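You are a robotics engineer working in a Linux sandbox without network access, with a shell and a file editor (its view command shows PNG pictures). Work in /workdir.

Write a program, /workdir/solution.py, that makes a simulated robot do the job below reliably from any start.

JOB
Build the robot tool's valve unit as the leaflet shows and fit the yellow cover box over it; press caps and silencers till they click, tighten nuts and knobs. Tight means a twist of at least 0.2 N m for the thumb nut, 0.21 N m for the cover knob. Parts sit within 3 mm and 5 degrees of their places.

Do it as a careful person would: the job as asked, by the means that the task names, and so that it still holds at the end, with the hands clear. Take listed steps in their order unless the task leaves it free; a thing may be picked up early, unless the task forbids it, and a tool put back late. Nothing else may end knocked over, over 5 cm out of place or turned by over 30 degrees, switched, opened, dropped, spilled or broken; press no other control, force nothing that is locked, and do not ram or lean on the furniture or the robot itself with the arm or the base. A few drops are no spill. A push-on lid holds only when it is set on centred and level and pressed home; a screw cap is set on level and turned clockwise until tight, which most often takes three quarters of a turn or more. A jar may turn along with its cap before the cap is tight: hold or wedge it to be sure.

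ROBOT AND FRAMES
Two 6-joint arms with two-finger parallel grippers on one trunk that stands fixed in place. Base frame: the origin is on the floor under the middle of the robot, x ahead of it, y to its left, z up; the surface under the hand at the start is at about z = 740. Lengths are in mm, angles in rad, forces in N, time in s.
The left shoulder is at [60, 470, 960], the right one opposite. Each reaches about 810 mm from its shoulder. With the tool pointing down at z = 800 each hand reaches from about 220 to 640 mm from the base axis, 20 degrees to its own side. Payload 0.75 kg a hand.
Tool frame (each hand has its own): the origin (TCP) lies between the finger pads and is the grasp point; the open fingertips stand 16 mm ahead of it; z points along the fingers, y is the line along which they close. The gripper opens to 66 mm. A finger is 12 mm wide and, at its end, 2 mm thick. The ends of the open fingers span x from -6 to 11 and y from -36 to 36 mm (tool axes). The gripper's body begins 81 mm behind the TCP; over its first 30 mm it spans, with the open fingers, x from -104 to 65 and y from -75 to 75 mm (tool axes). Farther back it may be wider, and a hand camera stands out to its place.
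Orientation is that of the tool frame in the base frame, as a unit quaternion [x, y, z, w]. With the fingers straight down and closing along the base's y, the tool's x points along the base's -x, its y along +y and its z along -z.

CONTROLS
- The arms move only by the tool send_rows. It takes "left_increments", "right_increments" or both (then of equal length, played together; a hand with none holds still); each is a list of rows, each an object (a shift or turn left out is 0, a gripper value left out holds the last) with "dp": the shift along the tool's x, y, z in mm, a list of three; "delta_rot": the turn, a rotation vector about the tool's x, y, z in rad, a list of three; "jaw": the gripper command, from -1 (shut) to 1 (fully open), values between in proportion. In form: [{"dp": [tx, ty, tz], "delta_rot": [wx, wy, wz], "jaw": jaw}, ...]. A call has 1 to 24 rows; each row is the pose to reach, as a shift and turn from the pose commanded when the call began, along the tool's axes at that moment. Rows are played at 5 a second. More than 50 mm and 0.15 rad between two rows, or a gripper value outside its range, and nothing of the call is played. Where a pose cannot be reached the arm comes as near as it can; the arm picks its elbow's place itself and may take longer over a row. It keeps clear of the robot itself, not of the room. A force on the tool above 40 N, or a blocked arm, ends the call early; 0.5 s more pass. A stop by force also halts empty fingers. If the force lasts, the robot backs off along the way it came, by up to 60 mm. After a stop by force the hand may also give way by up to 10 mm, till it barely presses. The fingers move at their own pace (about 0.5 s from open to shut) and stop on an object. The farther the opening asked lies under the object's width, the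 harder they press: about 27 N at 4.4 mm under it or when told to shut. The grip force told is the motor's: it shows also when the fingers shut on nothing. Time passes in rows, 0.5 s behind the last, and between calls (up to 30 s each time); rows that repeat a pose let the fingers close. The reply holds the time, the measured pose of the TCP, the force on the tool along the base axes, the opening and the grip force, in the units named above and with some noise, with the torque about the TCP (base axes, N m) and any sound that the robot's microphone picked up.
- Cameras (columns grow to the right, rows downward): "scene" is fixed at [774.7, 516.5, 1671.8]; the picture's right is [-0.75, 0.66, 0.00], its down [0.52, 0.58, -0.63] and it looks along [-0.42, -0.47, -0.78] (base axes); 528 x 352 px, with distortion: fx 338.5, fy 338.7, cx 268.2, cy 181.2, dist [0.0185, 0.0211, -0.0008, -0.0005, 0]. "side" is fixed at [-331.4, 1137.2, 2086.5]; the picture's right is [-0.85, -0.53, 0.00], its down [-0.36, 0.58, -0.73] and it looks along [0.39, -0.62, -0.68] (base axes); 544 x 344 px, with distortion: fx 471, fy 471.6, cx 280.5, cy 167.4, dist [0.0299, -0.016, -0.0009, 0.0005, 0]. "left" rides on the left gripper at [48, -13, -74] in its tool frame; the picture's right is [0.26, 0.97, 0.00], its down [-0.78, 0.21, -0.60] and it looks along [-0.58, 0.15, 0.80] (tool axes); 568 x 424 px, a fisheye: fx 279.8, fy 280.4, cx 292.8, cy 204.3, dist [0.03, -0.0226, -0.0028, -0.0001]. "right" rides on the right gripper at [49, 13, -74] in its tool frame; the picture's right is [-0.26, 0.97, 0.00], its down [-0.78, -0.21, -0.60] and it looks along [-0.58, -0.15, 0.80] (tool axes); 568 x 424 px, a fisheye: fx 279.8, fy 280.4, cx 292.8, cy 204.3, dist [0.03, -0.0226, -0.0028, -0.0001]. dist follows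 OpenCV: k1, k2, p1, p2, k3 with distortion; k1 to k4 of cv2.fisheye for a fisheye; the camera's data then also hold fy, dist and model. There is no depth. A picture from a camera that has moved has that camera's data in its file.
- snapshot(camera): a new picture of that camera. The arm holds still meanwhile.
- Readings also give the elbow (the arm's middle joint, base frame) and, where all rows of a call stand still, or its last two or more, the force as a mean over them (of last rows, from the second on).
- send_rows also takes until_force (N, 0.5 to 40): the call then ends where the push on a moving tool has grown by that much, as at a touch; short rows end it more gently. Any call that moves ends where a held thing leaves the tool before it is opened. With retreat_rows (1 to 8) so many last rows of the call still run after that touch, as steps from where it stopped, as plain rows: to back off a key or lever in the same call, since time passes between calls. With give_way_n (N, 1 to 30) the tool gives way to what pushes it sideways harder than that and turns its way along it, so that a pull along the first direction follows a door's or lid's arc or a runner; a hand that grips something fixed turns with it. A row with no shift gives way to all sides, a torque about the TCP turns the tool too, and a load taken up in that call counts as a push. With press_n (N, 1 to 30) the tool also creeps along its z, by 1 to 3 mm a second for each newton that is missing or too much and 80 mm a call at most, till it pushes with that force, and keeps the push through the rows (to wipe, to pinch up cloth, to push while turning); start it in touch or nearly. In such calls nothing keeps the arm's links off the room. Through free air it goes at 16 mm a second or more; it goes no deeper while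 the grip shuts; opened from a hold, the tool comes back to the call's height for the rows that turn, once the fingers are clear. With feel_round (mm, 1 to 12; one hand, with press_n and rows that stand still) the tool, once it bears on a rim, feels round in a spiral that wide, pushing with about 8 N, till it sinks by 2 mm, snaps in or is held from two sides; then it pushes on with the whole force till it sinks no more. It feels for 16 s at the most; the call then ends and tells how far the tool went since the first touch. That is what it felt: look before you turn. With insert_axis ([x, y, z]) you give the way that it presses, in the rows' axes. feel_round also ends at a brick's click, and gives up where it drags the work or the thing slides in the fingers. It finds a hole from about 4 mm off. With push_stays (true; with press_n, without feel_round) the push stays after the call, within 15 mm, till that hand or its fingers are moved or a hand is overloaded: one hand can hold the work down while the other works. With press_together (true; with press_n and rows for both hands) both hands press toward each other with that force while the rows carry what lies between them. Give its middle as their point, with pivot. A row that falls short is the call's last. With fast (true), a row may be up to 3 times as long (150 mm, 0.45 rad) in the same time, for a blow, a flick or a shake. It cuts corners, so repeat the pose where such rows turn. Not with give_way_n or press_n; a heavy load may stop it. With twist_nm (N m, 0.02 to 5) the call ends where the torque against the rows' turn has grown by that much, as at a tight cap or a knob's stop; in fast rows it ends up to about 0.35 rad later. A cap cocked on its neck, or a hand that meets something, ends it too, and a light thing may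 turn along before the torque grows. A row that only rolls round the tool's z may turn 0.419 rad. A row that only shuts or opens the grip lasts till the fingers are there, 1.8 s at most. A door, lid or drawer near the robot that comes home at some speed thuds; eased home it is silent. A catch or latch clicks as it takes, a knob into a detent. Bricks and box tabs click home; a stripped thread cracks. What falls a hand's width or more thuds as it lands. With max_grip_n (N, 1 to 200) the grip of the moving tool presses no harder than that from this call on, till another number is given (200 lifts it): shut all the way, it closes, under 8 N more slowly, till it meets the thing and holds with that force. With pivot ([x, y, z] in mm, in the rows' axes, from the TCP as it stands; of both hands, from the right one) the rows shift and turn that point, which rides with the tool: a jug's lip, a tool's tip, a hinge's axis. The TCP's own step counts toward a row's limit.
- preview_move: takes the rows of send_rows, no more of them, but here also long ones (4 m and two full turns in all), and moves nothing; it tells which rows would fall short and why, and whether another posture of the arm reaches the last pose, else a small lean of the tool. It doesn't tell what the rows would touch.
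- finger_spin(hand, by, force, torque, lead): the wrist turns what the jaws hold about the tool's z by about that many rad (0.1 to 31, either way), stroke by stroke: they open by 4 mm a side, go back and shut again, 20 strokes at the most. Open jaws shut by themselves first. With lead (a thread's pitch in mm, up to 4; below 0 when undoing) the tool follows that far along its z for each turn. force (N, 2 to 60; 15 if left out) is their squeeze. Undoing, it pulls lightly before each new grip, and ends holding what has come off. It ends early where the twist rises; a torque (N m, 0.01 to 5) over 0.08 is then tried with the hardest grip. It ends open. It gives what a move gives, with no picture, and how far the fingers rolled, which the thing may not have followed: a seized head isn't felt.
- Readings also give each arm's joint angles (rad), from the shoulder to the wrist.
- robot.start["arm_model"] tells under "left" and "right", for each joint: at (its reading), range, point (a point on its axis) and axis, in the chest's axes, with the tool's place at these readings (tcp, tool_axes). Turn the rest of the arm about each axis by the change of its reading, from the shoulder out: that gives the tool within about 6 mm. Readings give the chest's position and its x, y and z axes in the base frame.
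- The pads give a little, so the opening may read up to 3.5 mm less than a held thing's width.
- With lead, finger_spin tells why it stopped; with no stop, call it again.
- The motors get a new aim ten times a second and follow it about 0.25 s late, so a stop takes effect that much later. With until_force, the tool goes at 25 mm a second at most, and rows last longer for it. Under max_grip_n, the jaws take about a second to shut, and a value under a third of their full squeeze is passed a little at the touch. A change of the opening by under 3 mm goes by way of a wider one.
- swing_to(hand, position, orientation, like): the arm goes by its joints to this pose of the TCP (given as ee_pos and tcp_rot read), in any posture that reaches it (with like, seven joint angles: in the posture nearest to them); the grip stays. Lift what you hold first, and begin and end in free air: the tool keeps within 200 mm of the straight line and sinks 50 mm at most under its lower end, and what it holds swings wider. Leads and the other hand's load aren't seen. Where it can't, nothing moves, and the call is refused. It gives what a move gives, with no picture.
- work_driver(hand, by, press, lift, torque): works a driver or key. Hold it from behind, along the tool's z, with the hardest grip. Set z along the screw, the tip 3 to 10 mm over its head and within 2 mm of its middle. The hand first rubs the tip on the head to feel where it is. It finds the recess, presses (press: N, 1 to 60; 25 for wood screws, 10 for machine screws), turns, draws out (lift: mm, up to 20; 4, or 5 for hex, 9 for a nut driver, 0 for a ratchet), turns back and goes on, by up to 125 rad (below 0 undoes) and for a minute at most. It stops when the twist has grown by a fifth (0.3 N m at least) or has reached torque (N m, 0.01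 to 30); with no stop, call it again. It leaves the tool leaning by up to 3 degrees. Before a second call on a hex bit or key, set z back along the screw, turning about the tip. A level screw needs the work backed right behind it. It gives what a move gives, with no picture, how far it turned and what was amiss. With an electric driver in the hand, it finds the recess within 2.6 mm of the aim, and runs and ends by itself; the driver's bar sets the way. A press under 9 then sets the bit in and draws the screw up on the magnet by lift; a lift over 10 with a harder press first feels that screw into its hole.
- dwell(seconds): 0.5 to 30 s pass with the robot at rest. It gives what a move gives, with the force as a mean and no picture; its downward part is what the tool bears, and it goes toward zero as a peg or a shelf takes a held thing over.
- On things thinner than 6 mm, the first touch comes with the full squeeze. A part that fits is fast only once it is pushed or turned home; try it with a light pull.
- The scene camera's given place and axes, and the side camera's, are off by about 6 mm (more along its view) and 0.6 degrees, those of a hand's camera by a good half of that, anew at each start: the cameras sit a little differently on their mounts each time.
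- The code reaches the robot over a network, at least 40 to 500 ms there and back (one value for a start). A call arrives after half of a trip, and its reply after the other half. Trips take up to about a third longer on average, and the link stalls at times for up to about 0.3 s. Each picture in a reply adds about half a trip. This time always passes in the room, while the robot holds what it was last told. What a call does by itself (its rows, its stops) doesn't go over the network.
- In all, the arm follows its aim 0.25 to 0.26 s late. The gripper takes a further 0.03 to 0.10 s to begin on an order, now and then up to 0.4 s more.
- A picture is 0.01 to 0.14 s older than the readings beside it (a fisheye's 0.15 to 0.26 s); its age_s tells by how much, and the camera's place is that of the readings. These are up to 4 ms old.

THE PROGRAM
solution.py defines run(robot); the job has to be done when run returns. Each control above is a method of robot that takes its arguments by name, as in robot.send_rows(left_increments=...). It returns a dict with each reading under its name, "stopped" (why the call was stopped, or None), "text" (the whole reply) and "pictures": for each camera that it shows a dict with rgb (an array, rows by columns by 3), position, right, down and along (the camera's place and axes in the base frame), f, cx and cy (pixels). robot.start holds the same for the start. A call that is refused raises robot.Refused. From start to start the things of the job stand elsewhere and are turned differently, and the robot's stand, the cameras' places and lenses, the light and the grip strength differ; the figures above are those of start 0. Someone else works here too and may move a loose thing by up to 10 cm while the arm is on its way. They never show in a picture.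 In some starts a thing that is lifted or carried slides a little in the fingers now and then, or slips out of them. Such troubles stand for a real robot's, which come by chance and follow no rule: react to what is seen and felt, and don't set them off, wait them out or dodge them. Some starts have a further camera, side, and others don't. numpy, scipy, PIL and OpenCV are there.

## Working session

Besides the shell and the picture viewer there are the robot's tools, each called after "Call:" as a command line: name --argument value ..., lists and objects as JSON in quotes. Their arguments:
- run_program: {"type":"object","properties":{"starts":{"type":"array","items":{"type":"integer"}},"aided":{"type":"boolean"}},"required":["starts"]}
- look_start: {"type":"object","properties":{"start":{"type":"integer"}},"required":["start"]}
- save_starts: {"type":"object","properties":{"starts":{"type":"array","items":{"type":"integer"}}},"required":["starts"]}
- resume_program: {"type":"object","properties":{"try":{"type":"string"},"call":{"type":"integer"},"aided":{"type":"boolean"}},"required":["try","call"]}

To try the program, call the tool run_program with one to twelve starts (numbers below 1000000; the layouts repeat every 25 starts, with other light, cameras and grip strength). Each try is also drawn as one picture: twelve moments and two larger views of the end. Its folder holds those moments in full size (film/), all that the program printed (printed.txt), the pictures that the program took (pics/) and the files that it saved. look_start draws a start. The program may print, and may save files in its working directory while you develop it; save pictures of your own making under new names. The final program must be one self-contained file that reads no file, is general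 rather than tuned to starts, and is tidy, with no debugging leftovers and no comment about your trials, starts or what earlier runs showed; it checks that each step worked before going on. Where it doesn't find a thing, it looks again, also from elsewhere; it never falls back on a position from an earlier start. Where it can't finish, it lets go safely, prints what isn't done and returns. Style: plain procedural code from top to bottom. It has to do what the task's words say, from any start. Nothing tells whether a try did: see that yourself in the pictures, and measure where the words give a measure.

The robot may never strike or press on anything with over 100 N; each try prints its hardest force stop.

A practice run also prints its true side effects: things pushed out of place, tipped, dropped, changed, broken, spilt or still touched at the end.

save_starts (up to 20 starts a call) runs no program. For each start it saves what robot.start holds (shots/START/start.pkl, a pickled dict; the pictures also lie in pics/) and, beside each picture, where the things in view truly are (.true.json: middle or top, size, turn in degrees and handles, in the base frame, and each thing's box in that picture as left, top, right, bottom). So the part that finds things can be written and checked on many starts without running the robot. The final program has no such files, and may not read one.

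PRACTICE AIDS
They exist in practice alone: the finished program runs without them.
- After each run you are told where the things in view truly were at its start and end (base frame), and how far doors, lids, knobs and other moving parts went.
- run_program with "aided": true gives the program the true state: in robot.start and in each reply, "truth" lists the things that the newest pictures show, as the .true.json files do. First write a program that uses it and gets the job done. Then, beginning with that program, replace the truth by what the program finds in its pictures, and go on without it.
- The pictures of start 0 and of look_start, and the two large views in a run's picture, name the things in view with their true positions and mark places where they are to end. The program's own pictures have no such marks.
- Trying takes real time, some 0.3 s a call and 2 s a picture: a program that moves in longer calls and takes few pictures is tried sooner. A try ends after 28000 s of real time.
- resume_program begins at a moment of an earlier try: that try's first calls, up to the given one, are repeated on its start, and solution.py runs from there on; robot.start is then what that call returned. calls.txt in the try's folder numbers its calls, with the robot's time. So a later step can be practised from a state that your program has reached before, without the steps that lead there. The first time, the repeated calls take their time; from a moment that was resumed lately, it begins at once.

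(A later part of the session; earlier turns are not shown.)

```bash
cd /workdir && cat src/i_handle.py
```

```text
# ------------------------------------------------------------------ seeing from close by

def fit_part(job, view, part, prior, reach, frame):
    around = [own_fingers(job, view)] + scene_of(job, part)
    found = fit_roughly(view, part["kind"]["model"], frame, around, part["kind"]["middle"], prior, reach)
    say("   fit", part["kind"]["name"], "%.2f" % found["share"], found["count"], gaps(inverse(prior["frame"]) @ found["pose"] @ inverse(frame) @ prior["frame"]) / UNITS, np.sqrt(np.diag(found["doubt"])) / UNITS)  # DEV
    trace_fit(view, part["kind"]["model"], found["pose"], around)  # DEV
    return found


def sight_part(job, view, part):
    """Measures a loose part anew; returns whether it is there."""
    kind, prior = part["kind"], resting_leeway(part, 6, 1.2, 6 * DEG)
    starts = [part["pose"] @ spin(Z, turn * DEG) for turn in ((0, 18, -18, 36) if kind is KNOB else (0,))]
    found = max((fit_part(job, view, part, prior, reach, start) for start in starts for reach in (6, 24)), key=lambda each: each["share"])
    say("   fit", kind["name"], "%.2f" % found["share"], "best")  # DEV
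    expect(job, view, scene_of(job, part))
    backing = support([view], kind["model"], found["pose"])
    say("   support %.2f" % (backing["total"] / (backing["area"] + 1)), backing["area"])  # DEV
    if found["share"] < 0.28 or backing["total"] < 0.3 * backing["area"]:
        return False
    part["pose"] = found["pose"]
    return True


def sight_held(job, view, arm):
    """Measures how a part sits in the hand, in a picture of either hand's camera."""
    part, own = arm["held"], view["hand"] == arm["hand"]
    tool = own_fingers(job, view)[1] if own else tool_of(arm)
    prior = leeway(tool @ pose(PAD), (1.0, 0.7, 1.2) if own else 3, np.array([1.2, 3, 1.2]) * DEG)
    found = fit_part(job, view, part, prior, 12, tool @ part["as_taken"])
    if found["share"] < 0.6 or found["strayed"] > 4:
        prior = leeway(tool @ pose(PAD), (5, 1.0, 5) if own else 6, np.array([2, 12, 2]) * DEG)
        slid = fit_part(job, view, part, prior, 36, tool @ part["as_taken"])
        if slid["share"] > found["share"] + 0.05:
            found, part["as_taken"] = slid, inverse(tool) @ slid["pose"]
    if found["share"] > 0.4:
        part["in_hand"] = inverse(tool) @ found["pose"]
    part["pose"] = tool @ part["in_hand"]


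def fixture_shift(job, view):
    """By what this very picture shows the fixture to be off."""
    around = [own_fingers(job, view)] + scene_of(job)[1:]
    prior = leeway(pose(view["pose"][:3, 3]), 2.5, 0.3 * DEG)
    found = fit_roughly(view, FIXTURE, job["fixture"], around, (0, 0, DECK), prior, 12)
    say("   fixture", "%.2f" % found["share"], found["count"], gaps(inverse(prior["frame"]) @ found["pose"] @ inverse(job["fixture"]) @ prior["frame"]) / UNITS, np.sqrt(np.diag(found["doubt"])) / UNITS)  # DEV
    trace_fit(view, FIXTURE, found["pose"], around)  # DEV
    return found["pose"] @ inverse(job["fixture"]) if found["share"] > 0.45 and found["count"] > 60 else np.eye(4)


def sits_right(job, view, part):
    """Whether a part that was let go is in its place; where it is not, notes its pose."""
    shift = fixture_shift(job, view)
    seat = shift @ part["pose"]
    prior = leeway(pose(carry(seat, part["kind"]["middle"])), 4, 5 * DEG)
    found = fit_part(job, view, part, prior, 24, seat)
    off = gaps(inverse(prior["frame"]) @ found["pose"] @ inverse(seat) @ prior["frame"])
    sure = np.maximum(abs(off) - np.sqrt(np.diag(found["doubt"])), 0)
    if found["share"] > 0.45 and length(sure[:3]) < 2.5 and length(sure[3:5] if part["kind"]["round"] else sure[3:]) < 4 * DEG:
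        return True
    part["pose"] = inverse(shift) @ found["pose"]
    return False


# ------------------------------------------------------------------ taking a part

def come_down(job, arm, goal, height, tolerance, opening=None):
    """Down to a height above a pose, again and again till it is right above it."""
    end = shifted(goal, Z * height)
    for _ in range(5):
        top = shifted(end, Z * max((tool_of(arm) - end)[2, 3], 4))
        play(job, arm, straight(tool_of(arm), top, 10) + [top] * 2 + straight(top, end, 10), opening)
        if length((tool_of(arm) - end)[:2, 3]) < tolerance and abs((tool_of(arm) - end)[2, 3]) < 2:
            break


def lower(job, arm, goal, pace, push):
    """Straight down from right above the goal, to end there with a push."""
    path = straight(shifted(goal, Z * (tool_of(arm) - goal)[2, 3]), goal, pace)
    play(job, arm, path + [goal] * 2, push=[0] * len(path) + [push] * 2)


def rise(job, arm, height):
    goal = within_reach(arm, shifted(tool_of(arm), Z * height), 0.01)
    play(job, arm, straight(tool_of(arm), goal, 12))


def let_go(job, arm, opening, height):
    arm["held"] = None
    set_fingers(job, arm, opening)
    rise(job, arm, height)


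def forget(job, part):
    job["parts"] = [each for each in job["parts"] if each is not part]


def fitted(job, kind):
    return [part for part in job["parts"] if part["kind"] is kind and part["placed"]]


def viewpoint(arm, kind, frame, tool):
    """The pose above a grip from which the camera sees the whole part."""
    behind = carry(inverse(tool) @ frame, kind["corners"])[:, 0].max()
    hover = shifted(tool, Z * rise_for(kind, frame, tool))
    return within_reach(arm, shifted(hover, (unit(tool[:3, 0] * (1, 1, 0)) + Z) * max(behind - 45, 0)), 0.02)


def pick(job, move):
    """Takes a part; returns whether the hand holds it. A part that is not where it was is struck from the job."""
    arm, part = move["arm"], move["part"]
    kind, planned = part["kind"], part["pose"]
    if not travel(job, arm, viewpoint(arm, kind, planned, planned @ move["grip"]), OPEN):
        return False
    if not sight_part(job, look(job, arm), part):
        forget(job, part)
        return False
    change = gaps(inverse(planned) @ part["pose"])
    tool = part["pose"] @ move["grip"]
    if length(change[:3]) > 9 or length(change[3:]) > 12 * DEG or slack(dict(arm, held=part), tool) < -0.005:
        return False
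    come_down(job, arm, tool, rise_for(kind, part["pose"], tool) - 14, 1.6, move["opening"])
    play(job, arm, straight(shifted(tool, Z * (tool_of(arm) - tool)[2, 3]), tool, 7))
    if length((tool_of(arm) - tool)[:3, 3]) > 1.8:
        play(job, arm, [tool], push=0)
    off = gaps(pose(-PAD) @ inverse(tool_of(arm)) @ tool @ pose(PAD))
    set_fingers(job, arm, 0)
    if not -4.5 < arm["width"] - move["width"] < 3:
        let_go(job, arm, move["opening"], 45)
        forget(job, part)
        return False
    in_hand = pose(PAD + off[:3] * (1, 0, 1), Y * off[4]) @ pose(-PAD) @ inverse(move["grip"])
    arm["held"] = part
    part.update(in_hand=in_hand, as_taken=in_hand, width=arm["width"])
    rise(job, arm, 30)
    return True


# ------------------------------------------------------------------ fitting a part

PROBES = ((0, 0), (0, 0), (1.2, 1.2), (-1.2, -1.2), (1.2, -1.2), (-1.2, 1.2))


def height_over(arm, seat):
    return (tool_of(arm) @ arm["held"]["in_hand"] - seat)[2, 3]


def aim_at_seat(job, move, eye):
    """Looks at the held part and the fixture; returns the seat as that picture shows it."""
    view = look(job, eye)
    sight_held(job, view, move["arm"])
    return fixture_shift(job, view) @ move["seat"]


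def rub_in(job, arm, seat, goal, radii):
    """Rubs the held part round on what it has stuck on, in a widening spiral, for it to drop in."""
    centre = shifted(goal, Z * ((tool_of(arm) - goal)[2, 3] - 2))
    path = [shifted(turned(centre, Z * 0.4 * DEG * radius * np.sin(1.5 * k), seat[:3, 3]), radius * np.array([np.cos(0.6 * k), np.sin(0.6 * k), 0]))
            for k, radius in enumerate(np.linspace(*radii, 21))]
    play(job, arm, path + [centre] * 2, push=3)


def push_in(job, arm, seat, goal):
    """Lowers the held part from right above its seat all the way; returns whether it got there, or clicked if it should."""
    kind, job["clicked"] = arm["held"]["kind"], False
    lower(job, arm, shifted(goal, Z * (kind["entry"] - 6) * (kind["entry"] > 12)), 3, 4)
    say("   left", (tool_of(arm) - goal)[:3, 3])  # DEV
    for radii in ((1, 3), (3, 5)):
        if not job["clicked"] and kind["entry"] + 4 > height_over(arm, seat) > kind["entry"] - 3:
            rub_in(job, arm, seat, goal, radii)
            say("   left", (tool_of(arm) - goal)[:3, 3])  # DEV
    if not job["clicked"] and 2 < height_over(arm, seat) < kind["entry"] - 2.5:
        lower(job, arm, goal, 5, 4)
        say("   left", (tool_of(arm) - goal)[:3, 3])  # DEV
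    if kind["fixing"] == "set":
        return height_over(arm, seat) < 3
    for force in (12, 22):
        if not job["clicked"] and height_over(arm, seat) < kind["entry"] - 2.5:
            play(job, arm, [goal] * 3, push=force)
            say("   left", (tool_of(arm) - goal)[:3, 3])  # DEV
    play(job, arm, [tool_of(arm)], push=4)
    return job["clicked"]


def seat_part(job, move):
    """Brings the held part into its seat, aiming anew where it sticks; returns whether it went in."""
    arm, part = move["arm"], move["part"]
    kind = part["kind"]
    for probe in PROBES:
        above = shifted(move["seat"] @ inverse(part["in_hand"]), Z * (kind["entry"] + 11))
        if play(job, arm, straight(tool_of(arm), above, 8))["short"]:
            return False
        seat = aim_at_seat(job, move, arm)
        goal = shifted(seat @ inverse(part["in_hand"]), (*probe, 0))
        if slack(arm, np.array([goal, shifted(goal, Z * kind["entry"])])).min() < 0:
            return False
        come_down(job, arm, goal, kind["entry"] + 2.5, 1.0)
        if start_thread(job, move, seat, goal) if kind["fixing"] == "screw" else push_in(job, arm, seat, goal):
            return True
    return False


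# ------------------------------------------------------------------ screwing

TWIST = 0.27  # N m
LAST_STROKES = 1.2  # rad; longer ones would roll the fingers off a tight nut


def is_fast(job, arm):
    """Whether what the fingers hold withstands a light pull: the force grows, and the hand hardly rises."""
    start = tool_of(arm)
    reply = play(job, arm, [shifted(start, Z * 3)] * 3, push=-9)
    pull = -reply[arm["hand"] + "_contact_force"][2]
    say("   pulled up by %.1f" % (tool_of(arm) - start)[2, 3], "with %.0f" % pull)  # DEV
    return bool(reply["stopped"]) or pull - (tool_of(arm) - start)[2, 3] > 6


def stroke(job, arm, start, axis, angle):
    """Turns the hand clockwise about a screw's axis; returns how far it got and whether the screw withstood it.

    It does where the twist stops the hand, or where the fingers, at their hardest grip, roll along it.
    """
    angles = np.linspace(0, angle, int(angle / 0.12) + 2)
    path = [turned(start, -Z * each, axis) for each in angles]
    off, width = tool_of(arm) - start, arm["width"]
    twisted = "torque grew" in play(job, arm, path[1:], push=3, twist_nm=TWIST)["text"]
    reached = np.argmin([length(turn_of(inverse(step) @ tool_of(arm))) for step in path])
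    rolled = length((tool_of(arm) - path[reached] - off)[:2, 3])
    say("   rolled %.1f" % rolled, "narrower %.1f" % (width - arm["width"]), twisted)  # DEV
    return angles[reached], twisted or rolled > 3.3 * max(angle, 1) or arm["width"] < width - 2.5


def turn_back(job, arm, start, axis, angle):
    angles = np.linspace(angle, 0, int(angle / 0.36) + 2)
    play(job, arm, [shifted(turned(start, -Z * each, axis), Z * 4) for each in angles], fast=True)


def start_thread(job, move, seat, goal):
    """Sets the held part on its post and gives it a first turn; returns whether it has taken the thread."""
    arm, part, axis = move["arm"], move["part"], seat[:3, 3]
    lower(job, arm, shifted(goal, Z * (part["kind"]["entry"] - 3)), 3, 4)
    say("   left", (tool_of(arm) - goal)[:3, 3])  # DEV
    height = height_over(arm, seat)
    start = shifted(seat @ inverse(part["in_hand"]), Z * height)
    arm["held"] = None  # the fingers may roll on a part that is fast
    angle, _ = stroke(job, arm, start, axis, move["stroke"])
    if not is_fast(job, arm):
        arm["held"] = part
        turn_back(job, arm, shifted(start, Z * 4), axis, angle)
        return False
    part.update(move=dict(move, seat=seat), top=min(height, part["kind"]["entry"]), angle=angle,
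                sunk=part["kind"]["thread"][1] * angle / (2 * np.pi), tight=False)
    play(job, arm, [tool_of(arm)], push=0)
    return True


def screw_down(job, part):
    """Screws a started part on by strokes till it has twice withstood the hand.

    The first nut stops short of that, since one tight nut alone would lever the bar up.
    """
    move, (depth, pitch) = part["move"], part["kind"]["thread"]
    arm, axis, stops, missed = move["arm"], move["seat"][:3, 3], 0, 0
    limit = depth - 0.8 if part["kind"] is NUT and len(fitted(job, NUT)) == 1 else max(part["sunk"], depth) + 1.8
    while stops < 2 and missed < 3 and part["sunk"] < limit - 0.05:
        start = shifted(move["seat"] @ move["grip"], Z * (part["top"] - min(part["sunk"], depth) - 1.5 * missed))
        set_fingers(job, arm, move["release"])
        turn_back(job, arm, start, axis, part["angle"])
        come_down(job, arm, start, 0, 1.5)
        set_fingers(job, arm, 0)
        if abs(arm["width"] - part["width"]) > 3.5:
            part["angle"], missed = 0, missed + 1
            continue
        loose = (min(limit, depth - 0.45) - part["sunk"]) / pitch * 2 * np.pi
        part["angle"], withstood = stroke(job, arm, start, axis, min(move["stroke"], max(loose, LAST_STROKES)))
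        early = part["sunk"] < depth - 0.7
        part["sunk"] += max(pitch * part["angle"] / (2 * np.pi), 0.5 if withstood and early else 0.04)
        stops += withstood and not early
        say("   stroke %.2f" % part["angle"], withstood, "sunk %.1f" % part["sunk"], "height %.1f" % (tool_of(arm) - move["seat"] @ move["grip"])[2, 3])  # DEV
    part["tight"] = stops == 2 or stops == 1 and part["sunk"] > depth + 1


def tighten(job, part):
    """Goes back to a part that sits on its thread and tightens it; returns whether it is tight."""
    move = part["move"]
    if travel(job, move["arm"], shifted(move["seat"] @ move["grip"], Z * 35), move["release"]):
        come_down(job, move["arm"], move["seat"] @ move["grip"], 18, 2)
        part["angle"] = 0
        screw_down(job, part)
        let_go(job, move["arm"], move["release"], 35)
    return part["tight"]


# ------------------------------------------------------------------ the cover

def watch(job, arm):
    """Brings the free hand's camera to where it sees the fixture under the cover; returns whether it got there."""
    eye, middle = job[other_hand(arm["hand"])], carry(job["fixture"], (12, 0, 70))
    goals = np.array([aimed_at(eye, middle, distance, bearing(eye, middle) + yaw * DEG, tilt * DEG, 0.35)
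                      for yaw in (0, 15, -15, 30, -30, 50, -50) for tilt in (45, 35, 55) for distance in (340, 380, 300, 430)])
    goals = goals[slack(eye, goals) > 0.08]
    goals = goals[hand_room(eye, heights_for(job, eye), goals, OPEN) == MARGINS[-1]]
    return any(travel(job, eye, goal, OPEN) for goal in goals[:4])


def seat_cover(job, move):
    """Lowers the cover over the unit as the other hand's camera shows them; returns whether it got there."""
    arm, part = move["arm"], move["part"]
    sight_held(job, look(job, arm), arm)
    eye = job[other_hand(arm["hand"])] if watch(job, arm) else arm
    for probe in PROBES:
        for _ in range(5):
            seat = aim_at_seat(job, move, eye)
            miss = (carry(part["pose"], COVER["corners"]) - carry(seat, COVER["corners"]))[:, :2]
            say("   miss %.1f" % abs(miss).max(), "height %.1f" % height_over(arm, seat))  # DEV
            goal = shifted(seat @ inverse(part["in_hand"]), (*probe, 0))
            settled = height_over(arm, seat) < 30 and abs(miss).max() < 2.5
            come_down(job, arm, goal, 21, 0.7)
            if settled:
                break
        lower(job, arm, goal, 3, 5)
        seat = aim_at_seat(job, move, eye)
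        say("   height %.1f" % height_over(arm, seat))  # DEV
        if height_over(arm, seat) < 3:
            return True
        rise(job, arm, 26 - height_over(arm, seat))
    return False


# ------------------------------------------------------------------ whole moves, and what may go wrong in them

def put(job, move):
    """Sets the held part down where the move ends; returns whether the hand is rid of it."""
    arm, part = move["arm"], move["part"]
    kind, goal = part["kind"], move["seat"] @ inverse(part["in_hand"])
    if not np.isfinite(move["cost"]) or not travel(job, arm, shifted(goal, Z * (kind["approach"] if move["final"] else 26))):
        return False
    if move["final"]:
        part["placed"] = seat_cover(job, move) if kind is COVER else seat_part(job, move)
        if not part["placed"]:
            rise(job, arm, kind["approach"] - height_over(arm, move["seat"]))
            return False
        if kind["fixing"] == "screw":
            screw_down(job, part)
    else:
        sight_held(job, look(job, arm), arm)
        goal = move["seat"] @ inverse(part["in_hand"])
        come_down(job, arm, goal, 5, 3)
        lower(job, arm, goal, 3, 4)
    part.update(pose=move["seat"], uneven=perched(kind, move["seat"]))
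    let_go(job, arm, move["release"], rise_for(kind, part["pose"], goal))
    if move["final"] and kind["fixing"] == "click":
        part["placed"] = job["clicked"]
    if move["final"] and kind["fixing"] == "set":
        eye = job[other_hand(arm["hand"])]
        part["placed"] = sits_right(job, look(job, arm if eye["parked"] else eye), part)
    return True


def put_back(job, move):
    """Takes whatever the fingers still hold, however it hangs, back to where it came from, and lowers it till it touches."""
    arm, taken = move["arm"], move["origin"] @ move["grip"]
    move["part"]["width"] = 0
    set_fingers(job, arm, 0)
    move["part"]["width"] = arm["width"]
    if arm["width"] > 3:
        travel(job, arm, within_reach(arm, shifted(taken, Z * 60)))
        play(job, arm, straight(tool_of(arm), shifted(tool_of(arm), Z * (taken - tool_of(arm))[2, 3]), 5), until_force=12)
        arm["held"] = None
        set_fingers(job, arm, move["opening"])


def accept_seated(job, part, seat):
    """Counts a part that is found in its seat as fitted; one that is found on its post is screwed down."""
    kind, place = part["kind"], job["fixture"] @ seat
    off = max(inverse(place) @ part["pose"] @ kind["turns"], key=np.trace)
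    askew = angle_between(off[:3, 2], Z) if kind["round"] else length(turn_of(off))
    if kind["fixing"] != "screw":
        part["placed"] = length(off[:3, 3]) < 2 and askew < 3 * DEG
    elif length(off[:2, 3]) < 2.5 and off[2, 3] < kind["entry"] + 2 and askew < 8 * DEG:
        move = plan_move(job, part, seat, regrips=False)
        part.update(move=move, width=move["width"], top=kind["entry"], sunk=max(kind["entry"] - off[2, 3] - 2, 0),
                    tight=False, placed=np.isfinite(move["cost"]))
        if part["placed"]:
            tighten(job, part)
    if part["placed"]:
        part["pose"] = place


def search(job, kind, seat, place=None):
    """Looks for a missing part round a place, and then all over the table."""
    say("   LOST", kind["name"], place)  # DEV
    part = None if place is None else find_fallen(job, views_round(job, place, 330), kind, job["fixture"] @ seat)
    for turn in (0.4, -0.3):
        part = part or find_fallen(job, survey_again(job, turn), kind, job["fixture"] @ seat)
    if part:
        accept_seated(job, part, seat)


def make_move(job, move, seat):
    """Takes a part and sets it down; where it does not go in, it is set aside, and where it is lost, it is looked for."""
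    arm, part = move["arm"], move["part"]
    trace_move(move)  # DEV
    with contextlib.suppress(Slipped):
        if pick(job, move) and not put(job, move):
            say("   set aside")  # DEV
            put(job, plan_move(job, part, seat, aside=True))
    if arm["held"]:
        say("   SLIPPED or stuck")  # DEV
        with contextlib.suppress(Slipped):
            put_back(job, move)
        part["pose"] = tool_of(arm) @ part["in_hand"]
        let_go(job, arm, arm["opening"], 60)
        forget(job, part)
    if not any(each is part for each in job["parts"]):
        search(job, part["kind"], seat, np.append(middle_of(part)[:2], TABLE_Z + part["kind"]["middle"][2]))


def install(job, kind, seat):
    """Brings a part of a kind to a seat, by way of the table where it needs a new grip; returns whether it is fitted."""
    count, looked_again = len(fitted(job, kind)), False
    for _ in range(12):
        move = best_move(job, kind, seat)
        if move:
            make_move(job, move, seat)
        elif looked_again:
            return False
        else:
            looked_again = True
            for part in [part for part in job["parts"] if part["kind"] is kind and not part["placed"]]:
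                forget(job, part)
                search(job, kind, seat, middle_of(part))
            if missing(job, kind):
                search(job, kind, seat)
        if len(fitted(job, kind)) > count:
            return True
    return False
```

```bash
cd /workdir && cat src/f_plan.py
```

```text
# ------------------------------------------------------------------ keeping clear of things

MAP_LOW, MAP_SHAPE = np.array([40.0, -790]), (900, 1580)
MARGINS = (0, 1, 2, 4, 7, 12, 18)
PARKED = dict(left=tool_pose((290, 500, 1010)), right=tool_pose((290, -500, 1010)))


def scene_of(job, *without):
    """Everything that stands on the table, as (model, pose)."""
    scene = [(FIXTURE, job["fixture"])] + job["others"]
    return scene + [(part["kind"]["model"], part["pose"]) for part in job["parts"] if not any(part is one for one in without)]


def height_map(scene):
    """For every square mm of the table, how high a point must be to keep each of the margins."""
    top = np.zeros(MAP_SHAPE, np.int16)
    for model, frame in scene:
        for piece in model:
            corners = carry(frame, piece["corners"])[:, :2] - MAP_LOW
            low, high = np.clip([corners.min(0), corners.max(0) + 1], 0, MAP_SHAPE).astype(int)
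            cells = np.moveaxis(np.mgrid[low[0]:high[0], low[1]:high[1]], 0, -1) + MAP_LOW
            normals = piece["planes"][:, :3] @ frame[:3, :3].T
            rise = np.where(abs(normals[:, 2]) < 1e-6, 1e-6, normals[:, 2])
            heights = (normals @ frame[:3, 3] - piece["planes"][:, 3] - cells @ normals[:, :2].T) / rise - TABLE_Z
            roof, floor = heights[..., rise > 0].min(-1), heights[..., rise < 0].max(-1)
            patch = top[low[0]:high[0], low[1]:high[1]]
            patch[:] = np.maximum(patch, np.where(roof >= floor, 4 * roof, 0))
    levels = []
    for margin in range(MARGINS[-1] + 1):
        if margin in MARGINS:
            levels.append(top + (2 if margin < 10 else 4) * margin)
        top = cv2.dilate(top, cv2.getStructuringElement(cv2.MORPH_RECT if margin % 2 else cv2.MORPH_CROSS, (3, 3)))
    return np.array(levels)


def room(heights, points):
    """For sets of points (set, xyz, point): the widest of the margins that all of a set keep; -1 where one touches."""
    row, column = (np.clip(points[:, k] - float(MAP_LOW[k] - 0.5), 0, MAP_SHAPE[k] - 1).astype(np.int32) for k in (0, 1))
    cells, rises, flat = row * MAP_SHAPE[1] + column, 4 * (points[:, 2] - TABLE_Z), heights.reshape(len(MARGINS), -1)
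    near = np.nonzero(flat[-1].take(cells) > rises)
    kept = np.full(len(points), len(MARGINS))
    np.minimum.at(kept, near[0], (flat.take(cells[near], 1) <= rises[near]).sum(0))
    return np.array((-1,) + MARGINS)[kept]


def hand_room(arm, heights, frames, opening, load=np.zeros((0, 3)), thinning=1):
    """The margin that hand, forearm and load keep at each of these tool poses."""
    own = np.float32(np.concatenate([hand_points(round(opening))[::thinning], load]).T)
    around = np.array([(0, 0, -40), (25, 25, -30), (25, -25, -30), (-25, 25, -30), (-25, -25, -30)])
    joints = joints_at(arm["hand"], frames)
    along = (about(2, joints[:, 0]) @ about(1, joints[:, 1] + joints[:, 2]))[..., 2:]
    forearm = frames[:, :3, 3:] - HAND_LENGTH * frames[:, :3, 2:3] - along * np.arange(0, 240, 15)
    found = [np.zeros(0)]
    for first in range(0, len(frames), 30 * thinning):
        some = slice(first, first + 30 * thinning)
        hand = np.float32(frames[some, :3, :3]) @ own + np.float32(frames[some, :3, 3:])
        found.append(room(heights, np.concatenate([hand] + [np.float32(forearm[some] + step[:, None]) for step in around], 2)))
    return np.concatenate(found)


def route(arm, heights, goal, lowest=0):
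    """A way to a pose: up, across as low as is safe, and down. None where there is none."""
    held, opening, load = arm["held"], OPEN, np.zeros((0, 3))
    if held:
        opening, load = arm["width"], carry(held["in_hand"], np.concatenate([held["kind"]["skin"]["points"], held["kind"]["corners"]]))
        load = np.concatenate([load, load - 0.15 * np.ptp(held["kind"]["corners"][:, 2]) * held["in_hand"][:3, 2]])
    start, best = tool_of(arm), (0, None)
    for level in range(max(lowest, 790), 1100, 30):
        high = [within_reach(arm, shifted(end, Z * (level - end[2, 3]))) if level > end[2, 3] + 8 else end for end in (start, goal)]
        across = between(arm, *high)
        up = straight(start, high[0], 25) + [high[0]] if high[0] is not start else []
        down = [high[1]] + straight(high[1], goal, 25) if high[1] is not goal else []
        path = np.array(up + across + down)
        slanted = [step for step in up + down if min(length(step[:2, 3] - end[:2, 3]) for end in (start, goal)) > 6]
        margin = hand_room(arm, heights, np.array(between(arm, *high, 14) + slanted), opening, load).min()
        if slack(arm, path).min() > min(0.005, slack(arm, start)) and margin > best[0]:
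            best = (margin, list(path))
        if best[0] == MARGINS[-1]:
            break
    return best[1]


def whole_arm(arm, joints):
    upper, shoulder = about(2, joints[0]) @ about(1, joints[1]), SHOULDER[arm["hand"]]
    return [(UPPER_LIMB, pose(shoulder, upper)), (LOWER_LIMB, pose(shoulder + upper @ UPPER_ARM, upper @ about(1, joints[2]))),
            (WHOLE_HAND, tool_of(arm, joints))]


def heights_for(job, arm):
    """The height map of all that an arm has to keep clear of, the other arm too."""
    other = job[other_hand(arm["hand"])]
    return height_map(scene_of(job, arm["held"]) + ([] if other["parked"] else whole_arm(other, other["joints"])))


def travel(job, arm, goal, opening=None):
    """Takes the tool to a pose over the top of everything, the other arm out of the way; returns whether it got there."""
    other = job[other_hand(arm["hand"])]
    if not other["parked"] and goal is not PARKED[arm["hand"]] and not other["held"]:
        travel(job, other, PARKED[other["hand"]])
    heights = heights_for(job, arm)
    for lowest in (0, 0, 970, 1030):
        path = route(arm, heights, goal, lowest)
        if path is None:
            say("no route", goal[:3, 3])  # DEV
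            return False
        arm["parked"] = False
        if not play(job, arm, path + path[-1:], opening)["stopped"] and length(tool_of(arm)[:3, 3] - goal[:3, 3]) < 25:
            arm["parked"] = goal is PARKED[arm["hand"]]
            return True
    return False


# ------------------------------------------------------------------ choosing grips

ROOM_COST = np.array([np.inf, 6.0, 2.5, 1.2, 0.5, 0.2, 0.0, 0.0])
TAKING, LEAVING = (16, 9), (10, 5)
REGRIP_COST = 5.0


def rise_for(kind, frame, tool):
    """How far above a grip the tool stops to look."""
    return max(carry(frame, kind["corners"])[:, 2].max() + 18 - carry(tool, (3, 0, 16))[2], 35)


def perched(kind, frame):
    """Whether a part at this pose stands on something other than the table."""
    return carry(frame, kind["corners"])[:, 2].min() > TABLE_Z + 2.5


def crowding(frames, points):
    """What it costs to come near the robot's own base, which the robot keeps about a centimetre from."""
    beyond = frames[:, ::2, :3] @ points.T + frames[:, ::2, 3:] - ROBOT_BASE[0]["corners"].max(0)[::2, None]
    return 0.3 * np.clip(11 - beyond.max(1).min(1), 0, 8)


def grip_costs(arm, heights, kind, frame, fitting=False, thinning=1, yaws=24):
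    """For each grip on a part at this pose: the least cost, and the tool pose, opening and stroke that go with it."""
    arm, turns = dict(arm, held=dict(kind=kind)), turns_round(yaws) if kind["round"] else kind["turns"]
    tools = frame @ turns @ np.array([grip["tool"] for grip in kind["grips"]])[:, None]
    above = tools + np.outer((0, 0, kind["approach"] if fitting else 50, 0), (0, 0, 0, 1))
    free, joints = np.minimum(slack(arm, tools), slack(arm, above)), joints_for(arm, above)
    lean, askew = np.arccos(np.clip(-tools[..., 2, 2], -1, 1)), abs(tools[..., 2, 1])
    allowed = [[grip["fits"] or not fitting] for grip in kind["grips"]] & (free > 0.03 * fitting) & (askew < 0.7) & (lean < 68 * DEG)
    costs = np.where(allowed, (1 + 1.8 * fitting) * (lean / (40 * DEG)) ** 2, np.inf)
    costs += 3 * askew + 8 * np.maximum(0.15 - free, 0) + 4 * (free < 0.03) + (3 + kind["weight"]) * np.maximum(0.9 + 0.07 * kind["weight"] - joints[..., 2], 0)
    widths = np.array([grip["width"] for grip in kind["grips"]])[:, None] + np.zeros(costs.shape)
    extra, openings, strokes = np.full(costs.shape, np.inf), np.zeros(costs.shape), np.zeros(costs.shape)
    for rank, spare in enumerate(LEAVING if fitting else TAKING):
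        for width in np.unique(widths):
            some = np.isfinite(costs) & (widths == width) & (extra > 0.6 * rank)
            opening = min(width + spare, OPEN)
            margins = hand_room(arm, heights, tools[some], opening, thinning=thinning)
            tight = ROOM_COST[np.searchsorted((-1,) + MARGINS, margins)] + 0.6 * rank
            tight += crowding(tools[some], hand_points(round(opening))[::3 + 2 * thinning])
            openings[some] = np.where(tight < extra[some], opening, openings[some])
            extra[some] = np.minimum(tight, extra[some])
    if fitting and kind["fixing"] == "screw":
        usable = unbroken = (free > 0.12) & (joints[..., 2] > 0.8) & (extra < 1.5)
        for step in range(1, len(turns)):
            unbroken = unbroken & np.roll(usable, step, 1)
            strokes += unbroken * 2 * np.pi / len(turns)
        costs += np.where(strokes > 0.5, 10 / (strokes + 1e-9), np.inf)
    else:
        costs += 0.15 * abs(joints[..., 5]) + 0.75 * (not fitting and perched(kind, frame))
    each, best = np.arange(len(costs)), np.argmin(costs + extra, 1)
    found = dict(cost=costs + extra, tool=tools, opening=openings, stroke=strokes, lean=lean, roll=joints[..., 5])
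    return {key: values[each, best] for key, values in found.items()}


def grips_at(job, heights, kind, frame, fitting=False, thinning=1):
    """grip_costs for both hands; where a round part is hard to get at, more finely."""
    for yaws in (24, 72):
        both = [grip_costs(job[hand], heights, kind, frame, fitting, thinning, yaws) for hand in HANDS]
        if min(each["cost"].min() for each in both) < 4 or thinning > 1 or fitting or not kind["round"]:
            break
    return dict({key: np.array([each[key] for each in both]) for key in both[0]}, frame=frame, rough=thinning > 1)


def carrying_costs(kind, source, ends):
    """What each grip costs at each end; a heavy part also swings out of level when a leaning hand rolls on the way."""
    costs, rolls = (np.array([end[key] for end in ends]) for key in ("cost", "roll"))
    return costs + 6 * kind["weight"] * source["lean"] * (1 - np.cos((rolls - source["roll"]) / 2))


def free_spots(heights, part, ledge=0):
    """Poses in which a part could rest on open table, upright or on its side if it lies so, where both arms reach well.

    ledge: the height of what it may partly stand on.
    """
    kind = part["kind"]
    open_table = cv2.distanceTransform((heights[0] <= 4 * ledge).astype(np.uint8), cv2.DIST_L2, 3)
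    spots = np.mgrid[220:620:10, -430:500:10].reshape(2, -1).T
    far = np.max([np.linalg.norm(spots - SHOULDER[hand][:2], axis=1) for hand in HANDS], 0)
    handy = np.minimum(open_table[tuple((spots - MAP_LOW).astype(int).T)], 60) - 0.12 * np.maximum(far, 560)
    choices = [(np.eye(4), [0] if kind["round"] else np.arange(0, 360 / len(kind["turns"]), 30))]
    lying = [rest for rest in kind["lying"] if abs(rest[2, 2]) < 0.2]
    if lying and part["pose"][2, 2] < 0.9:
        choices.append((max(lying, key=lambda rest: rest[2, :3] @ part["pose"][2, :3] > 0.7), np.arange(0, 360, 30)))
    frames = []
    for rest, yaws in choices:
        for yaw in yaws:
            frame = spin(Z, yaw * DEG) @ rest
            foot = (carry(frame, kind["skin"]["points"])[:, :2] + (spots - MAP_LOW)[:, None]).astype(np.int32)
            merit = np.where(open_table[foot[..., 0], foot[..., 1]].min(1) > 12, handy, -np.inf)
            lifts = heights[0][foot[..., 0], foot[..., 1]].max(1) / 8
            for _ in range(max(4, 12 // len(yaws))):
                best = np.argmax(merit)
                if np.isfinite(merit[best]) and (lifts[best] > 0) == (ledge > 0):
                    frames.append(shifted(frame, (*spots[best], TABLE_Z + lifts[best])))
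                merit[np.linalg.norm(spots - spots[best], axis=1) < 55] = -np.inf
    return frames


def plan_move(job, part, seat, regrips=True, aside=False, coming=()):
    """The best next move for a part: straight to its seat, or to a spot from which new grips get it there.

    coming: what will stand on the table before the part is taken again.
    """
    kind, heights = part["kind"], height_map(scene_of(job, part))
    holding = np.array([[job[hand]["held"] is part] for hand in HANDS])
    if holding.any():
        kind = dict(kind, grips=kind["grips"] + [dict(tool=inverse(part["in_hand"]), width=part["width"], cost=0.0, fits=True)])
    own = np.array([grip["cost"] for grip in kind["grips"]])
    source = grips_at(job, heights, kind, part["pose"])
    heights = np.maximum(heights, height_map(coming)) if coming else heights
    ends = [grips_at(job, heights, kind, job["fixture"] @ seat, True)]
    taking = source["cost"] + own + [[0.3 * job[hand]["parked"]] for hand in HANDS]
    if holding.any():
        taking = np.where(holding & (np.arange(len(own)) == len(own) - 1), 0, np.inf)
    if aside or regrips and (taking + carrying_costs(kind, source, ends)).min() > taking.min() + ends[0]["cost"].min() + REGRIP_COST + 1:
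        spots = free_spots(heights, part) + (free_spots(heights, part, 14) if kind is COVER else [])
        ends += [grips_at(job, heights, kind, spot, thinning=13) for spot in spots]
    while True:
        steps = np.array([(end["cost"] + own + carrying_costs(kind, end, ends)).min((1, 2)) for end in ends]) + REGRIP_COST
        onward = np.r_[0, steps[1:, 0]]
        for _ in range(2):
            onward = np.minimum(onward, (steps + onward).min(1))
        onward[0] = np.inf if aside else 0
        total = taking + carrying_costs(kind, source, ends) + onward[:, None, None]
        end, hand, grip = np.unravel_index(np.argmin(total), total.shape)
        if not ends[end]["rough"]:
            break
        ends[end] = grips_at(job, heights, kind, ends[end]["frame"])
    halts, onward[0] = [end], 0
    while halts[-1] and len(halts) < 4:
        halts.append(np.argmin(steps[halts[-1]] + onward))
    held = part["in_hand"] if holding.any() else inverse(source["tool"][hand, grip]) @ part["pose"]
    return dict(cost=total.min(), arm=job[HANDS[hand]], part=part, grip=inverse(held), width=kind["grips"][grip]["width"],
                origin=part["pose"], final=end == 0, opening=source["opening"][hand, grip], seat=ends[end]["tool"][hand, grip] @ held,
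                release=ends[end]["opening"][hand, grip], stroke=ends[end]["stroke"][hand, grip], halts=[ends[k]["frame"] for k in halts],
                least=(taking.min(1), ends[0]["cost"].min(1)),  # DEV
                )


def best_move(job, kind, seat):
    """The cheapest move towards a seat among the loose parts of a kind, or None. One that lies on the seat comes first."""
    parts = [part for part in job["parts"] if part["kind"] is kind and not part["placed"]]
    parts = [part for part in parts if length((middle_of(part) - carry(job["fixture"] @ seat, kind["middle"]))[:2]) < 20] or parts
    for regrips, limit in ((False, REGRIP_COST + 2), (True, np.inf)):
        moves = [move for move in (plan_move(job, part, seat, regrips) for part in parts) if move["cost"] < limit]
        if moves:
            return min(moves, key=lambda each: each["cost"])
    return None


def clearing_moves(job, kind):
    """Moves that take later parts out of this step's way, and from where this step's parts would bar the way to them."""
    later = [part for part in job["parts"] if NAMES.index(part["kind"]["name"]) > NAMES.index(kind["name"])]
    fitted, halts = [(kind["model"], job["fixture"] @ seat) for seat in kind["seats"]], []
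    if kind is COVER:
        move = best_move(dict(job, parts=[part for part in job["parts"] if part["kind"] is not KNOB]), kind, kind["seats"][0])
        halts = [(kind["model"], frame) for frame in move["halts"]] if move else []
    for part in later:
        if length((part["pose"] - job["fixture"])[:2, 3]) < 270 or halts:
            heights = height_map(scene_of(job, part))
            then = grips_at(job, np.maximum(heights, height_map(fitted)), part["kind"], part["pose"])["cost"].min()
            barred = then > 4 and then > grips_at(job, heights, part["kind"], part["pose"])["cost"].min() + 2
            if barred or room(height_map(halts), carry(part["pose"], part["kind"]["corners"] + 30 * Z).T[None])[0] < MARGINS[-1]:
                seat = part["kind"]["seats"][0]
                yield plan_move(job, part, seat, aside=True, coming=fitted + halts), seat
```

```bash
cd /workdir && cat src/h_find.py
```

```text
# ------------------------------------------------------------------ finding things by their colours

GRAIN, FLOOR_STEP, SINK = 3, 4.0, 0.02


def expect(job, view, scene):
    """Notes in a view, at a coarse grain, the depth and paint of the robot and of the things already known."""
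    arm, other = job[view["hand"]], job[other_hand(view["hand"])]
    pixels = np.moveaxis(np.mgrid[0:view["rgb"].shape[1]:GRAIN, 0:view["rgb"].shape[0]:GRAIN], 0, -1)
    view["ways"] = np.float32(rays(view, pixels))
    robot = [own_fingers(job, view)] + whole_arm(arm, view["joints"])[:2] + whole_arm(other, view["other_joints"])
    depth, paint, _ = trace(view, robot, view["ways"].reshape(-1, 3))
    hidden = np.isfinite(depth).reshape(pixels.shape[:2]) | ~in_picture(view, pixels)
    view["depth"] = np.where(cv2.dilate(np.uint8(hidden), np.ones((3, 3), np.uint8)), np.float32(0), np.float32(np.inf))
    view["paint"] = np.uint8(paint).reshape(hidden.shape)
    expect_also(view, scene)


def prepared(job, views):
    for view in views:
        expect(job, view, scene_of(job))
    return views


def in_front(view, model, frame):
    """The coarse pixels in which a thing would hide what is expected, with its depth and paint there."""
    corners = unit(carry(frame, np.concatenate([piece["corners"] for piece in model])) - view["pose"][:3, 3])
    middle = unit(corners.mean(0))
    near = np.nonzero(view["ways"] @ np.float32(middle) > (corners @ middle).min() - 0.001)
    depth, paint, _ = trace(view, [(model, frame)], view["ways"][near])
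    nearer = depth < view["depth"][near]
    return (near[0][nearer], near[1][nearer]), depth[nearer], paint[nearer]


def expect_also(view, scene):
    for model, frame in scene:
        pixels, depth, paint = in_front(view, model, frame)
        view["depth"][pixels], view["paint"][pixels] = depth, OTHER if model is LEAFLET else paint


def support(views, model, frame):
    """How much the pictures speak for a thing at a pose, and how many pixels of it they show."""
    total = area = 0.0
    for view in views:
        pixels, _, paint = in_front(view, model, frame)
        cells = view["cell"][GRAIN * pixels[1], GRAIN * pixels[0]]
        total += GRAIN ** 2 * (ODDS[cells, paint] - ODDS[cells, view["paint"][pixels]]).sum()
        area += GRAIN ** 2 * len(paint)
    return dict(total=total, area=area)


def sample(view, points):
    """For points in the room: their colour cells, the odds of what was expected there, and how many pixels a square mm takes."""
    pixels, out = project(view, points), points - view["pose"][:3, 3]
    coarse = tuple(np.clip(pixels[..., k] / GRAIN + 0.5, 0, view["depth"].shape[k] - 1).astype(int) for k in (0, 1))
    square, cells = np.einsum("...i,...i", out, out), cells_at(view, pixels)
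    return cells, ODDS[cells, view["paint"][coarse]], (square < (view["depth"][coarse] + 3) ** 2) * view["focal"][0] ** 2 / square


def evidence(views, surface, frames):
    """A quick estimate of the support for each of several poses that lie close together."""
    normals = surface["normals"] @ frames[0, :3, :3].T
    paints = np.where((surface["paints"] == METAL) & (normals[:, 2] < 0.6), MIRROR, surface["paints"])
    total = np.zeros(len(frames))
    for view in views:
        facing = (normals * unit(view["pose"][:3, 3] - carry(frames[0], surface["points"]))).sum(1)
        front = facing > 0.05
        cells, expected, scale = sample(view, surface["points"][front] @ frames[:, :3, :3].transpose(0, 2, 1) + frames[:, None, :3, 3])
        total += (scale * (ODDS[cells, paints[front]] - expected)) @ (surface["areas"] * facing)[front]
    return total


def ground_of(job):
    """The height of what a falling thing would land on, for every square mm."""
    heights = height_map([(model, frame) for model, frame in scene_of(job) if model is not ROBOT_BASE])[0]
    return TABLE_Z + cv2.erode(heights, np.ones((5, 5), np.uint8)) / 4


def ground_under(ground, points):
    return ground[tuple(np.clip(points[..., k] - MAP_LOW[k] + 0.5, 0, MAP_SHAPE[k] - 1).astype(int) for k in (0, 1))]


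def laid(ground, surface, frames):
    """The poses raised or lowered till the surface touches the ground."""
    points = surface["points"] @ frames[:, :3, :3].transpose(0, 2, 1) + frames[:, None, :3, 3]
    return frames - np.multiply.outer((points[..., 2] - ground_under(ground, points)).min(1), np.outer((0, 0, 1, 0), (0, 0, 0, 1)))


def climb(views, surface, frame, steps, axes=(Z,), ground=None):
    """Shifts a pose and turns it about some axes, by ever finer steps, to where the evidence is best. On a ground it tends to lie low."""
    centre = surface["points"].mean(0)
    reach = np.linalg.norm(surface["points"] - centre, axis=1).max()
    moves = np.array([(x, y, 0, 0, 0, 0) for x in (0, -1, 1) for y in (0, -1, 1)] + [(0, 0, 0, *(sign * axis / reach)) for axis in axes for sign in (1, -1)])
    for step in steps:
        for _ in range(16):
            frames = np.array([shifted(turned(frame, move[3:], carry(frame, centre)), move[:3]) for move in moves * step])
            frames = frames if ground is None else laid(ground, surface, frames)
            merits, lift = evidence(views, surface, frames), frames[:, 2] @ np.append(centre, 1)
            best = np.argmax(merits - SINK * abs(merits[0]) * (lift - lift[0]))
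            frame = frames[best]
            if best == 0:
                break
    return frame


def likely_poses(views, kind, rest, count, ground=None):
    """The poses on the table, or on a ground above it, at which all pictures show a kind's paints instead of what was expected."""
    low, high = views[0]["span"]
    grid = np.moveaxis(np.mgrid[low[0]:high[0]:FLOOR_STEP, low[1]:high[1]:FLOOR_STEP], 0, -1)
    shown = kind["skin"]["areas"] * np.maximum(kind["skin"]["normals"] @ rest[2, :3] + 0.15, 0)
    middle = np.average(carry(rest, kind["skin"]["points"]), 0, shown)
    points = np.dstack([grid, middle[2] + (np.full(grid.shape[:2], TABLE_Z) if ground is None else ground_under(ground, grid))])
    odds = ODDS[:, np.bincount(kind["skin"]["paints"], shown, OTHER + 1) > 0.25 * shown.sum()].max(1)
    total, area = np.zeros((2,) + grid.shape[:2], np.float32)
    for view in views:
        near = np.linalg.norm(grid - view["pose"][:2, 3], axis=-1) < 420
        cells, expected, scale = sample(view, points[near])
        total[near] += scale * (odds[cells] - expected)
        area[near] += scale
    half = np.sqrt(3 * np.average((carry(rest, kind["skin"]["points"]) - middle) ** 2, 0, shown))[:2]
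    steps = 1 if kind["round"] and rest[2, 2] > 0.9 else int(max(12, 2.5 * half.max() / half.min()))
    reach = int(length(half) / FLOOR_STEP) + 1
    around = np.moveaxis(np.mgrid[-reach:reach + 1, -reach:reach + 1], 0, -1) * FLOOR_STEP
    prints = [np.clip((half - abs(around @ turn[:2, :2])) / FLOOR_STEP + 0.5, 0, 1).prod(-1)
              for turn in about(2, np.arange(steps) * np.pi / steps)]
    merits = np.array([cv2.filter2D(total / (area + 0.3), -1, each / each.sum(), borderType=cv2.BORDER_CONSTANT) for each in prints])
    merit, frames = merits.max(0), []
    while len(frames) < count and merit.max() > 0.25:
        cell = np.unravel_index(np.argmax(merit), merit.shape)
        yaw = np.argmax(merits[:, cell[0], cell[1]]) * np.pi / steps
        frames.append(pose(points[cell], Z * yaw) @ pose(-middle) @ rest)
        merit[(abs((grid - grid[cell]) @ about(2, yaw)[:2, :2]) < half + 10).all(-1)] = 0
    return frames


def showing(views, kind, frame):
    """The few views that show most of a part."""
    areas = np.array([sample(view, carry(frame, kind["skin"]["points"][::5]))[2].mean() for view in views])
    return [views[k] for k in np.argsort(-areas)[:6] if areas[k] > 0.15 * areas.max()]


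def upward(surface, frame):
    return {key: values[surface["normals"] @ frame[2, :3] > 0.4] for key, values in surface.items()}


def settled(views, kind, frame):
    """The best pose near a likely one, tried at all turns and both ways round."""
    views, turning = showing(views, kind, frame), len(kind["turns"]) < 24 or frame[2, 2] < 0.9
    if frame[2, 2] < 0.9:
        top = upward(kind["skin"], frame)
        middle = carry(frame, top["points"].mean(0))
        frames = np.array([shifted(turned(frame, Z * yaw * DEG, middle), (x, y, 0))
                           for yaw in range(0, 360, 15) for x in (0, -6, 6) for y in (0, -6, 6)])
        frame = frames[np.argmax(evidence(views, top, frames))]
    tries = [climb(views, kind["skin"], frame, (3, 1.5, 0.7), (Z,) if turning else ())]
    if len(kind["turns"]) == 1 and frame[2, 2] > 0.9:
        flipped = turned(tries[0], Z * np.pi, carry(tries[0], kind["middle"]))
        tries += [flipped, climb(views, kind["skin"], flipped, (3, 1.5, 0.7))]
        tries.append(turned(tries[2], Z * np.pi, carry(tries[2], kind["middle"])))
    tries = [dict(support(views, kind["model"], frame), pose=frame) for frame in tries]
    return dict(max(tries, key=lambda each: each["total"]), kind=kind, views=views, uneven=False, placed=False,
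                tries=tries,  # DEV
                )


def middle_of(part):
    return carry(part["pose"], part["kind"]["middle"])


def resting_leeway(part, shift, rise, turn):
    """How a part may be off as it rests: it keeps its height and tilt unless it lies on something."""
    kind, frame = part["kind"], part["pose"]
    tilt, rise = (0.4 * DEG, rise) if not part["uneven"] else (4 * DEG, 3)
    turning = len(kind["turns"]) < 24 or frame[2, 2] < 0.9
    return leeway(pose(middle_of(part)), (shift, shift, rise), (tilt, tilt, turn if turning else 0.001))


def polished(job, views, part):
    """A part with its pose made finer by the edges that several views show, the share of them that were found, and each view's fit."""
    frame, prior = part["pose"], resting_leeway(part, 5, 0.1, 8 * DEG)
    fits = [fit(view, part["kind"]["model"], frame, [own_fingers(job, view)] + scene_of(job), prior, (7, 3.5, 2)) for view in views]
    weights, pull = np.diag(prior["spread"] ** -2.0), np.zeros(6)
    for found in fits:
        if found["share"] > 0.55:
            weight = np.linalg.inv(found["doubt"] + np.diag([0.7] * 3 + [0.3 * DEG] * 3) ** 2)
            weights, pull = weights + weight, pull + weight @ gaps(inverse(prior["frame"]) @ found["pose"] @ inverse(frame) @ prior["frame"])
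    change = np.linalg.solve(weights, pull) * (1 if part["uneven"] else np.array([1, 1, 0, 0, 0, 1]))
    return dict(part, pose=shifted(turned(frame, change[3:], prior["frame"][:3, 3]), change[:3]), fits=fits,
                share=np.average([found["share"] for found in fits], weights=[found["edge_count"] + 0.1 for found in fits]))


def missing(job, kind):
    return len(kind["seats"]) - sum(part["kind"] is kind for part in job["parts"])


def worth(find):
    """A find's support, less where its edges do not show, as with a shadow."""
    return find["total"] * min(find.get("share", 1) / 0.65, 1) ** 2


def convincing(find):
    return worth(find) > 0.5 * find["area"] + 30


def add_part(job, find):
    job["parts"].append({key: find[key] for key in ("kind", "pose", "uneven", "placed")})
    job["parts"][-1].update(total=find["total"], area=find["area"], rivals="share %.2f" % find["share"])  # DEV
    return job["parts"][-1]


def find_parts(job, views, kinds):
    """Adds the missing parts of these kinds to the job, the best seen first; each explains away its own pixels."""
    finds = [settled(views, kind, frame) for kind in kinds if missing(job, kind) for rest in kind["rests"]
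             for frame in likely_poses(views, kind, rest, sum(missing(job, each) for each in kinds) + 2)]
    while finds := [find for find in finds if missing(job, find["kind"]) and convincing(find)]:
        best = max(finds, key=worth)
        if "share" not in best:
            best.update(polished(job, best["views"][:4], best))
            continue
        found = [(best["kind"]["model"], add_part(job, best)["pose"])]
        if best["kind"] is BAR and not any(model is BAR_REST for model, _ in job["others"]):
            job["others"].append((BAR_REST, best["pose"]))
            found.append(job["others"][-1])
        for view in views:
            expect_also(view, found)
        finds = [find for find in finds if length(middle_of(find) - middle_of(best)) > 16]
        for find in finds:
            if length(middle_of(find) - middle_of(best)) < 250:
                find.update(support(find["views"], find["kind"]["model"], find["pose"]))


def fallen_finds(views, ground, kind):
    """Rough finds of a part that may lie on anything in any way, the best first and one for each place."""
    finds = []
    for rest in [np.eye(4)] + kind["lying"]:
        for frame in likely_poses(views, kind, rest, 3, ground):
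            near = showing(views, kind, frame)
            frame = climb(near, kind["skin"], frame, (3, 1.5), (X, Y, Z), ground)
            finds.append(dict(support(near, kind["model"], frame), kind=kind, pose=frame, placed=False))
    finds = sorted((find for find in finds if find["total"] > 0.3 * find["area"] + 15), key=worth, reverse=True)
    return [find for rank, find in enumerate(finds) if all(length(middle_of(find) - middle_of(each)) > 30 for each in finds[:rank])]


def fallen_pose(job, views, ground, rough, seat):
    """How a roughly found part lies, from close views: flat on one of its sides, leaning on something, or on the seat it was meant for."""
    kind, middle, guesses = rough["kind"], middle_of(rough), []
    rugged = np.ptp(ground_under(ground, 1.2 * (carry(rough["pose"], kind["skin"]["points"]) - middle) + middle)) > 2
    for rest in [np.eye(4)] + kind["lying"]:
        yaws = np.arange(0, 360, 360 if len(kind["turns"]) == 24 and abs(rest[2, 2]) > 0.9 else 12) * DEG
        tries = [climb(views, kind["skin"], pose(middle, Z * yaw) @ pose(-carry(rest, kind["middle"])) @ rest,
                       (3, 1.5, 0.7) if kind["round"] else (4, 2), (), ground) for yaw in yaws]
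        merits = np.array([evidence(views, kind["skin"], each[None])[0] for each in tries])
        for _ in range(min(len(yaws), 2 + kind["round"])):
            best = np.argmax(merits)
            merits[np.cos(yaws - yaws[best]) > 0.5] = -np.inf
            guesses.append((climb(views, kind["skin"], tries[best], (3, 1.5, 0.7), (Z,), ground), False))
            if rugged:
                guesses.append((climb(views, kind["skin"], guesses[-1][0], (3, 1.5, 0.7), (X, Y, Z), ground), True))
    if length((middle - seat[:3, 3])[:2]) < 25:
        guesses += [(shifted(seat, Z * height), True) for height in np.linspace(0, kind["entry"], 3)]
    finds = [polished(job, views, dict(kind=kind, pose=frame, uneven=uneven, placed=False)) for frame, uneven in guesses]
    for find in finds:
        backing = [support([view], kind["model"], found["pose"]) for view, found in zip(views, find["fits"])]
        find.update({key: sum(each[key] for each in backing) for key in ("total", "area")})
        edges = (0.4 + find["share"]) * (1 + sum(found["count"] for found in find["fits"])) ** 0.3
        find["merit"] = find["total"] * edges * (1 - 0.03 * find["uneven"] + 0.01 * find["pose"][2, 2])
    fallen_pose.finds = finds  # DEV
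    return max(finds, key=lambda each: each["merit"])


def find_fallen(job, views, kind, seat):
    """Looks closely at what may be a missing part in these views; returns the part, added to the job, or None."""
    ground = ground_of(job)
    for rough in fallen_finds(prepared(job, views), ground, kind)[:3] if views else []:
        say("   rough", middle_of(rough), "mean %.1f" % (rough["total"] / rough["area"]), rough["area"])  # DEV
        job["parts"].append(rough)
        close = views_round(job, middle_of(rough), 130 + np.ptp(kind["corners"], axis=0).max())
        job["parts"].pop()
        found = fallen_pose(job, prepared(job, close) or showing(views, kind, rough["pose"]), ground, rough, seat)
        say("   close", middle_of(found), "tilt %.0f" % (angle_between(found["pose"][:3, 2], Z) / DEG), "mean %.1f" % (found["total"] / found["area"]), "share %.2f" % found["share"], found["uneven"])  # DEV
        if convincing(found):
            return add_part(job, found)
    return None


def find_fittings(job, views):
    """Finds the edge of the robot's own base, the white rack beside the fixture and the leaflet behind it."""
    fits = [fit(view, ROBOT_BASE[:1], np.eye(4), [own_fingers(job, view)], leeway(np.eye(4), (8, 0.01, 0.01), 1e-4), (14, 7, 3, 2))
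            for view in views if view["pose"][0, 3] < 290]
    job["others"] = [(ROBOT_BASE, pose(X * np.median([each["pose"][0, 3] for each in fits if each["share"] > 0.6 and each["count"] > 30] or [0])))]
    say("base", job["others"][0][1][0, 3])  # DEV
    prepared(job, views)
    for model, offset, spacing in ((RACK, (93.5, 300, 0), 7), (LEAFLET, (265, -20, 0), 16)):
        found = climb(views, upward(skin(model, spacing), np.eye(4)), job["fixture"] @ pose(offset), (24, 12, 6, 3, 1.5))
        say("fitting", gaps(inverse(job["fixture"]) @ found)[[0, 1, 5]] / [1, 1, DEG])  # DEV
        job["others"].append((model, found))
        for view in views:
            expect_also(view, job["others"][-1:])


FAMILIES = ((COVER,), (BAR,), (BLOCK, VALVE), (NUT, SILENCER, CAP), (COIL, KNOB))
```

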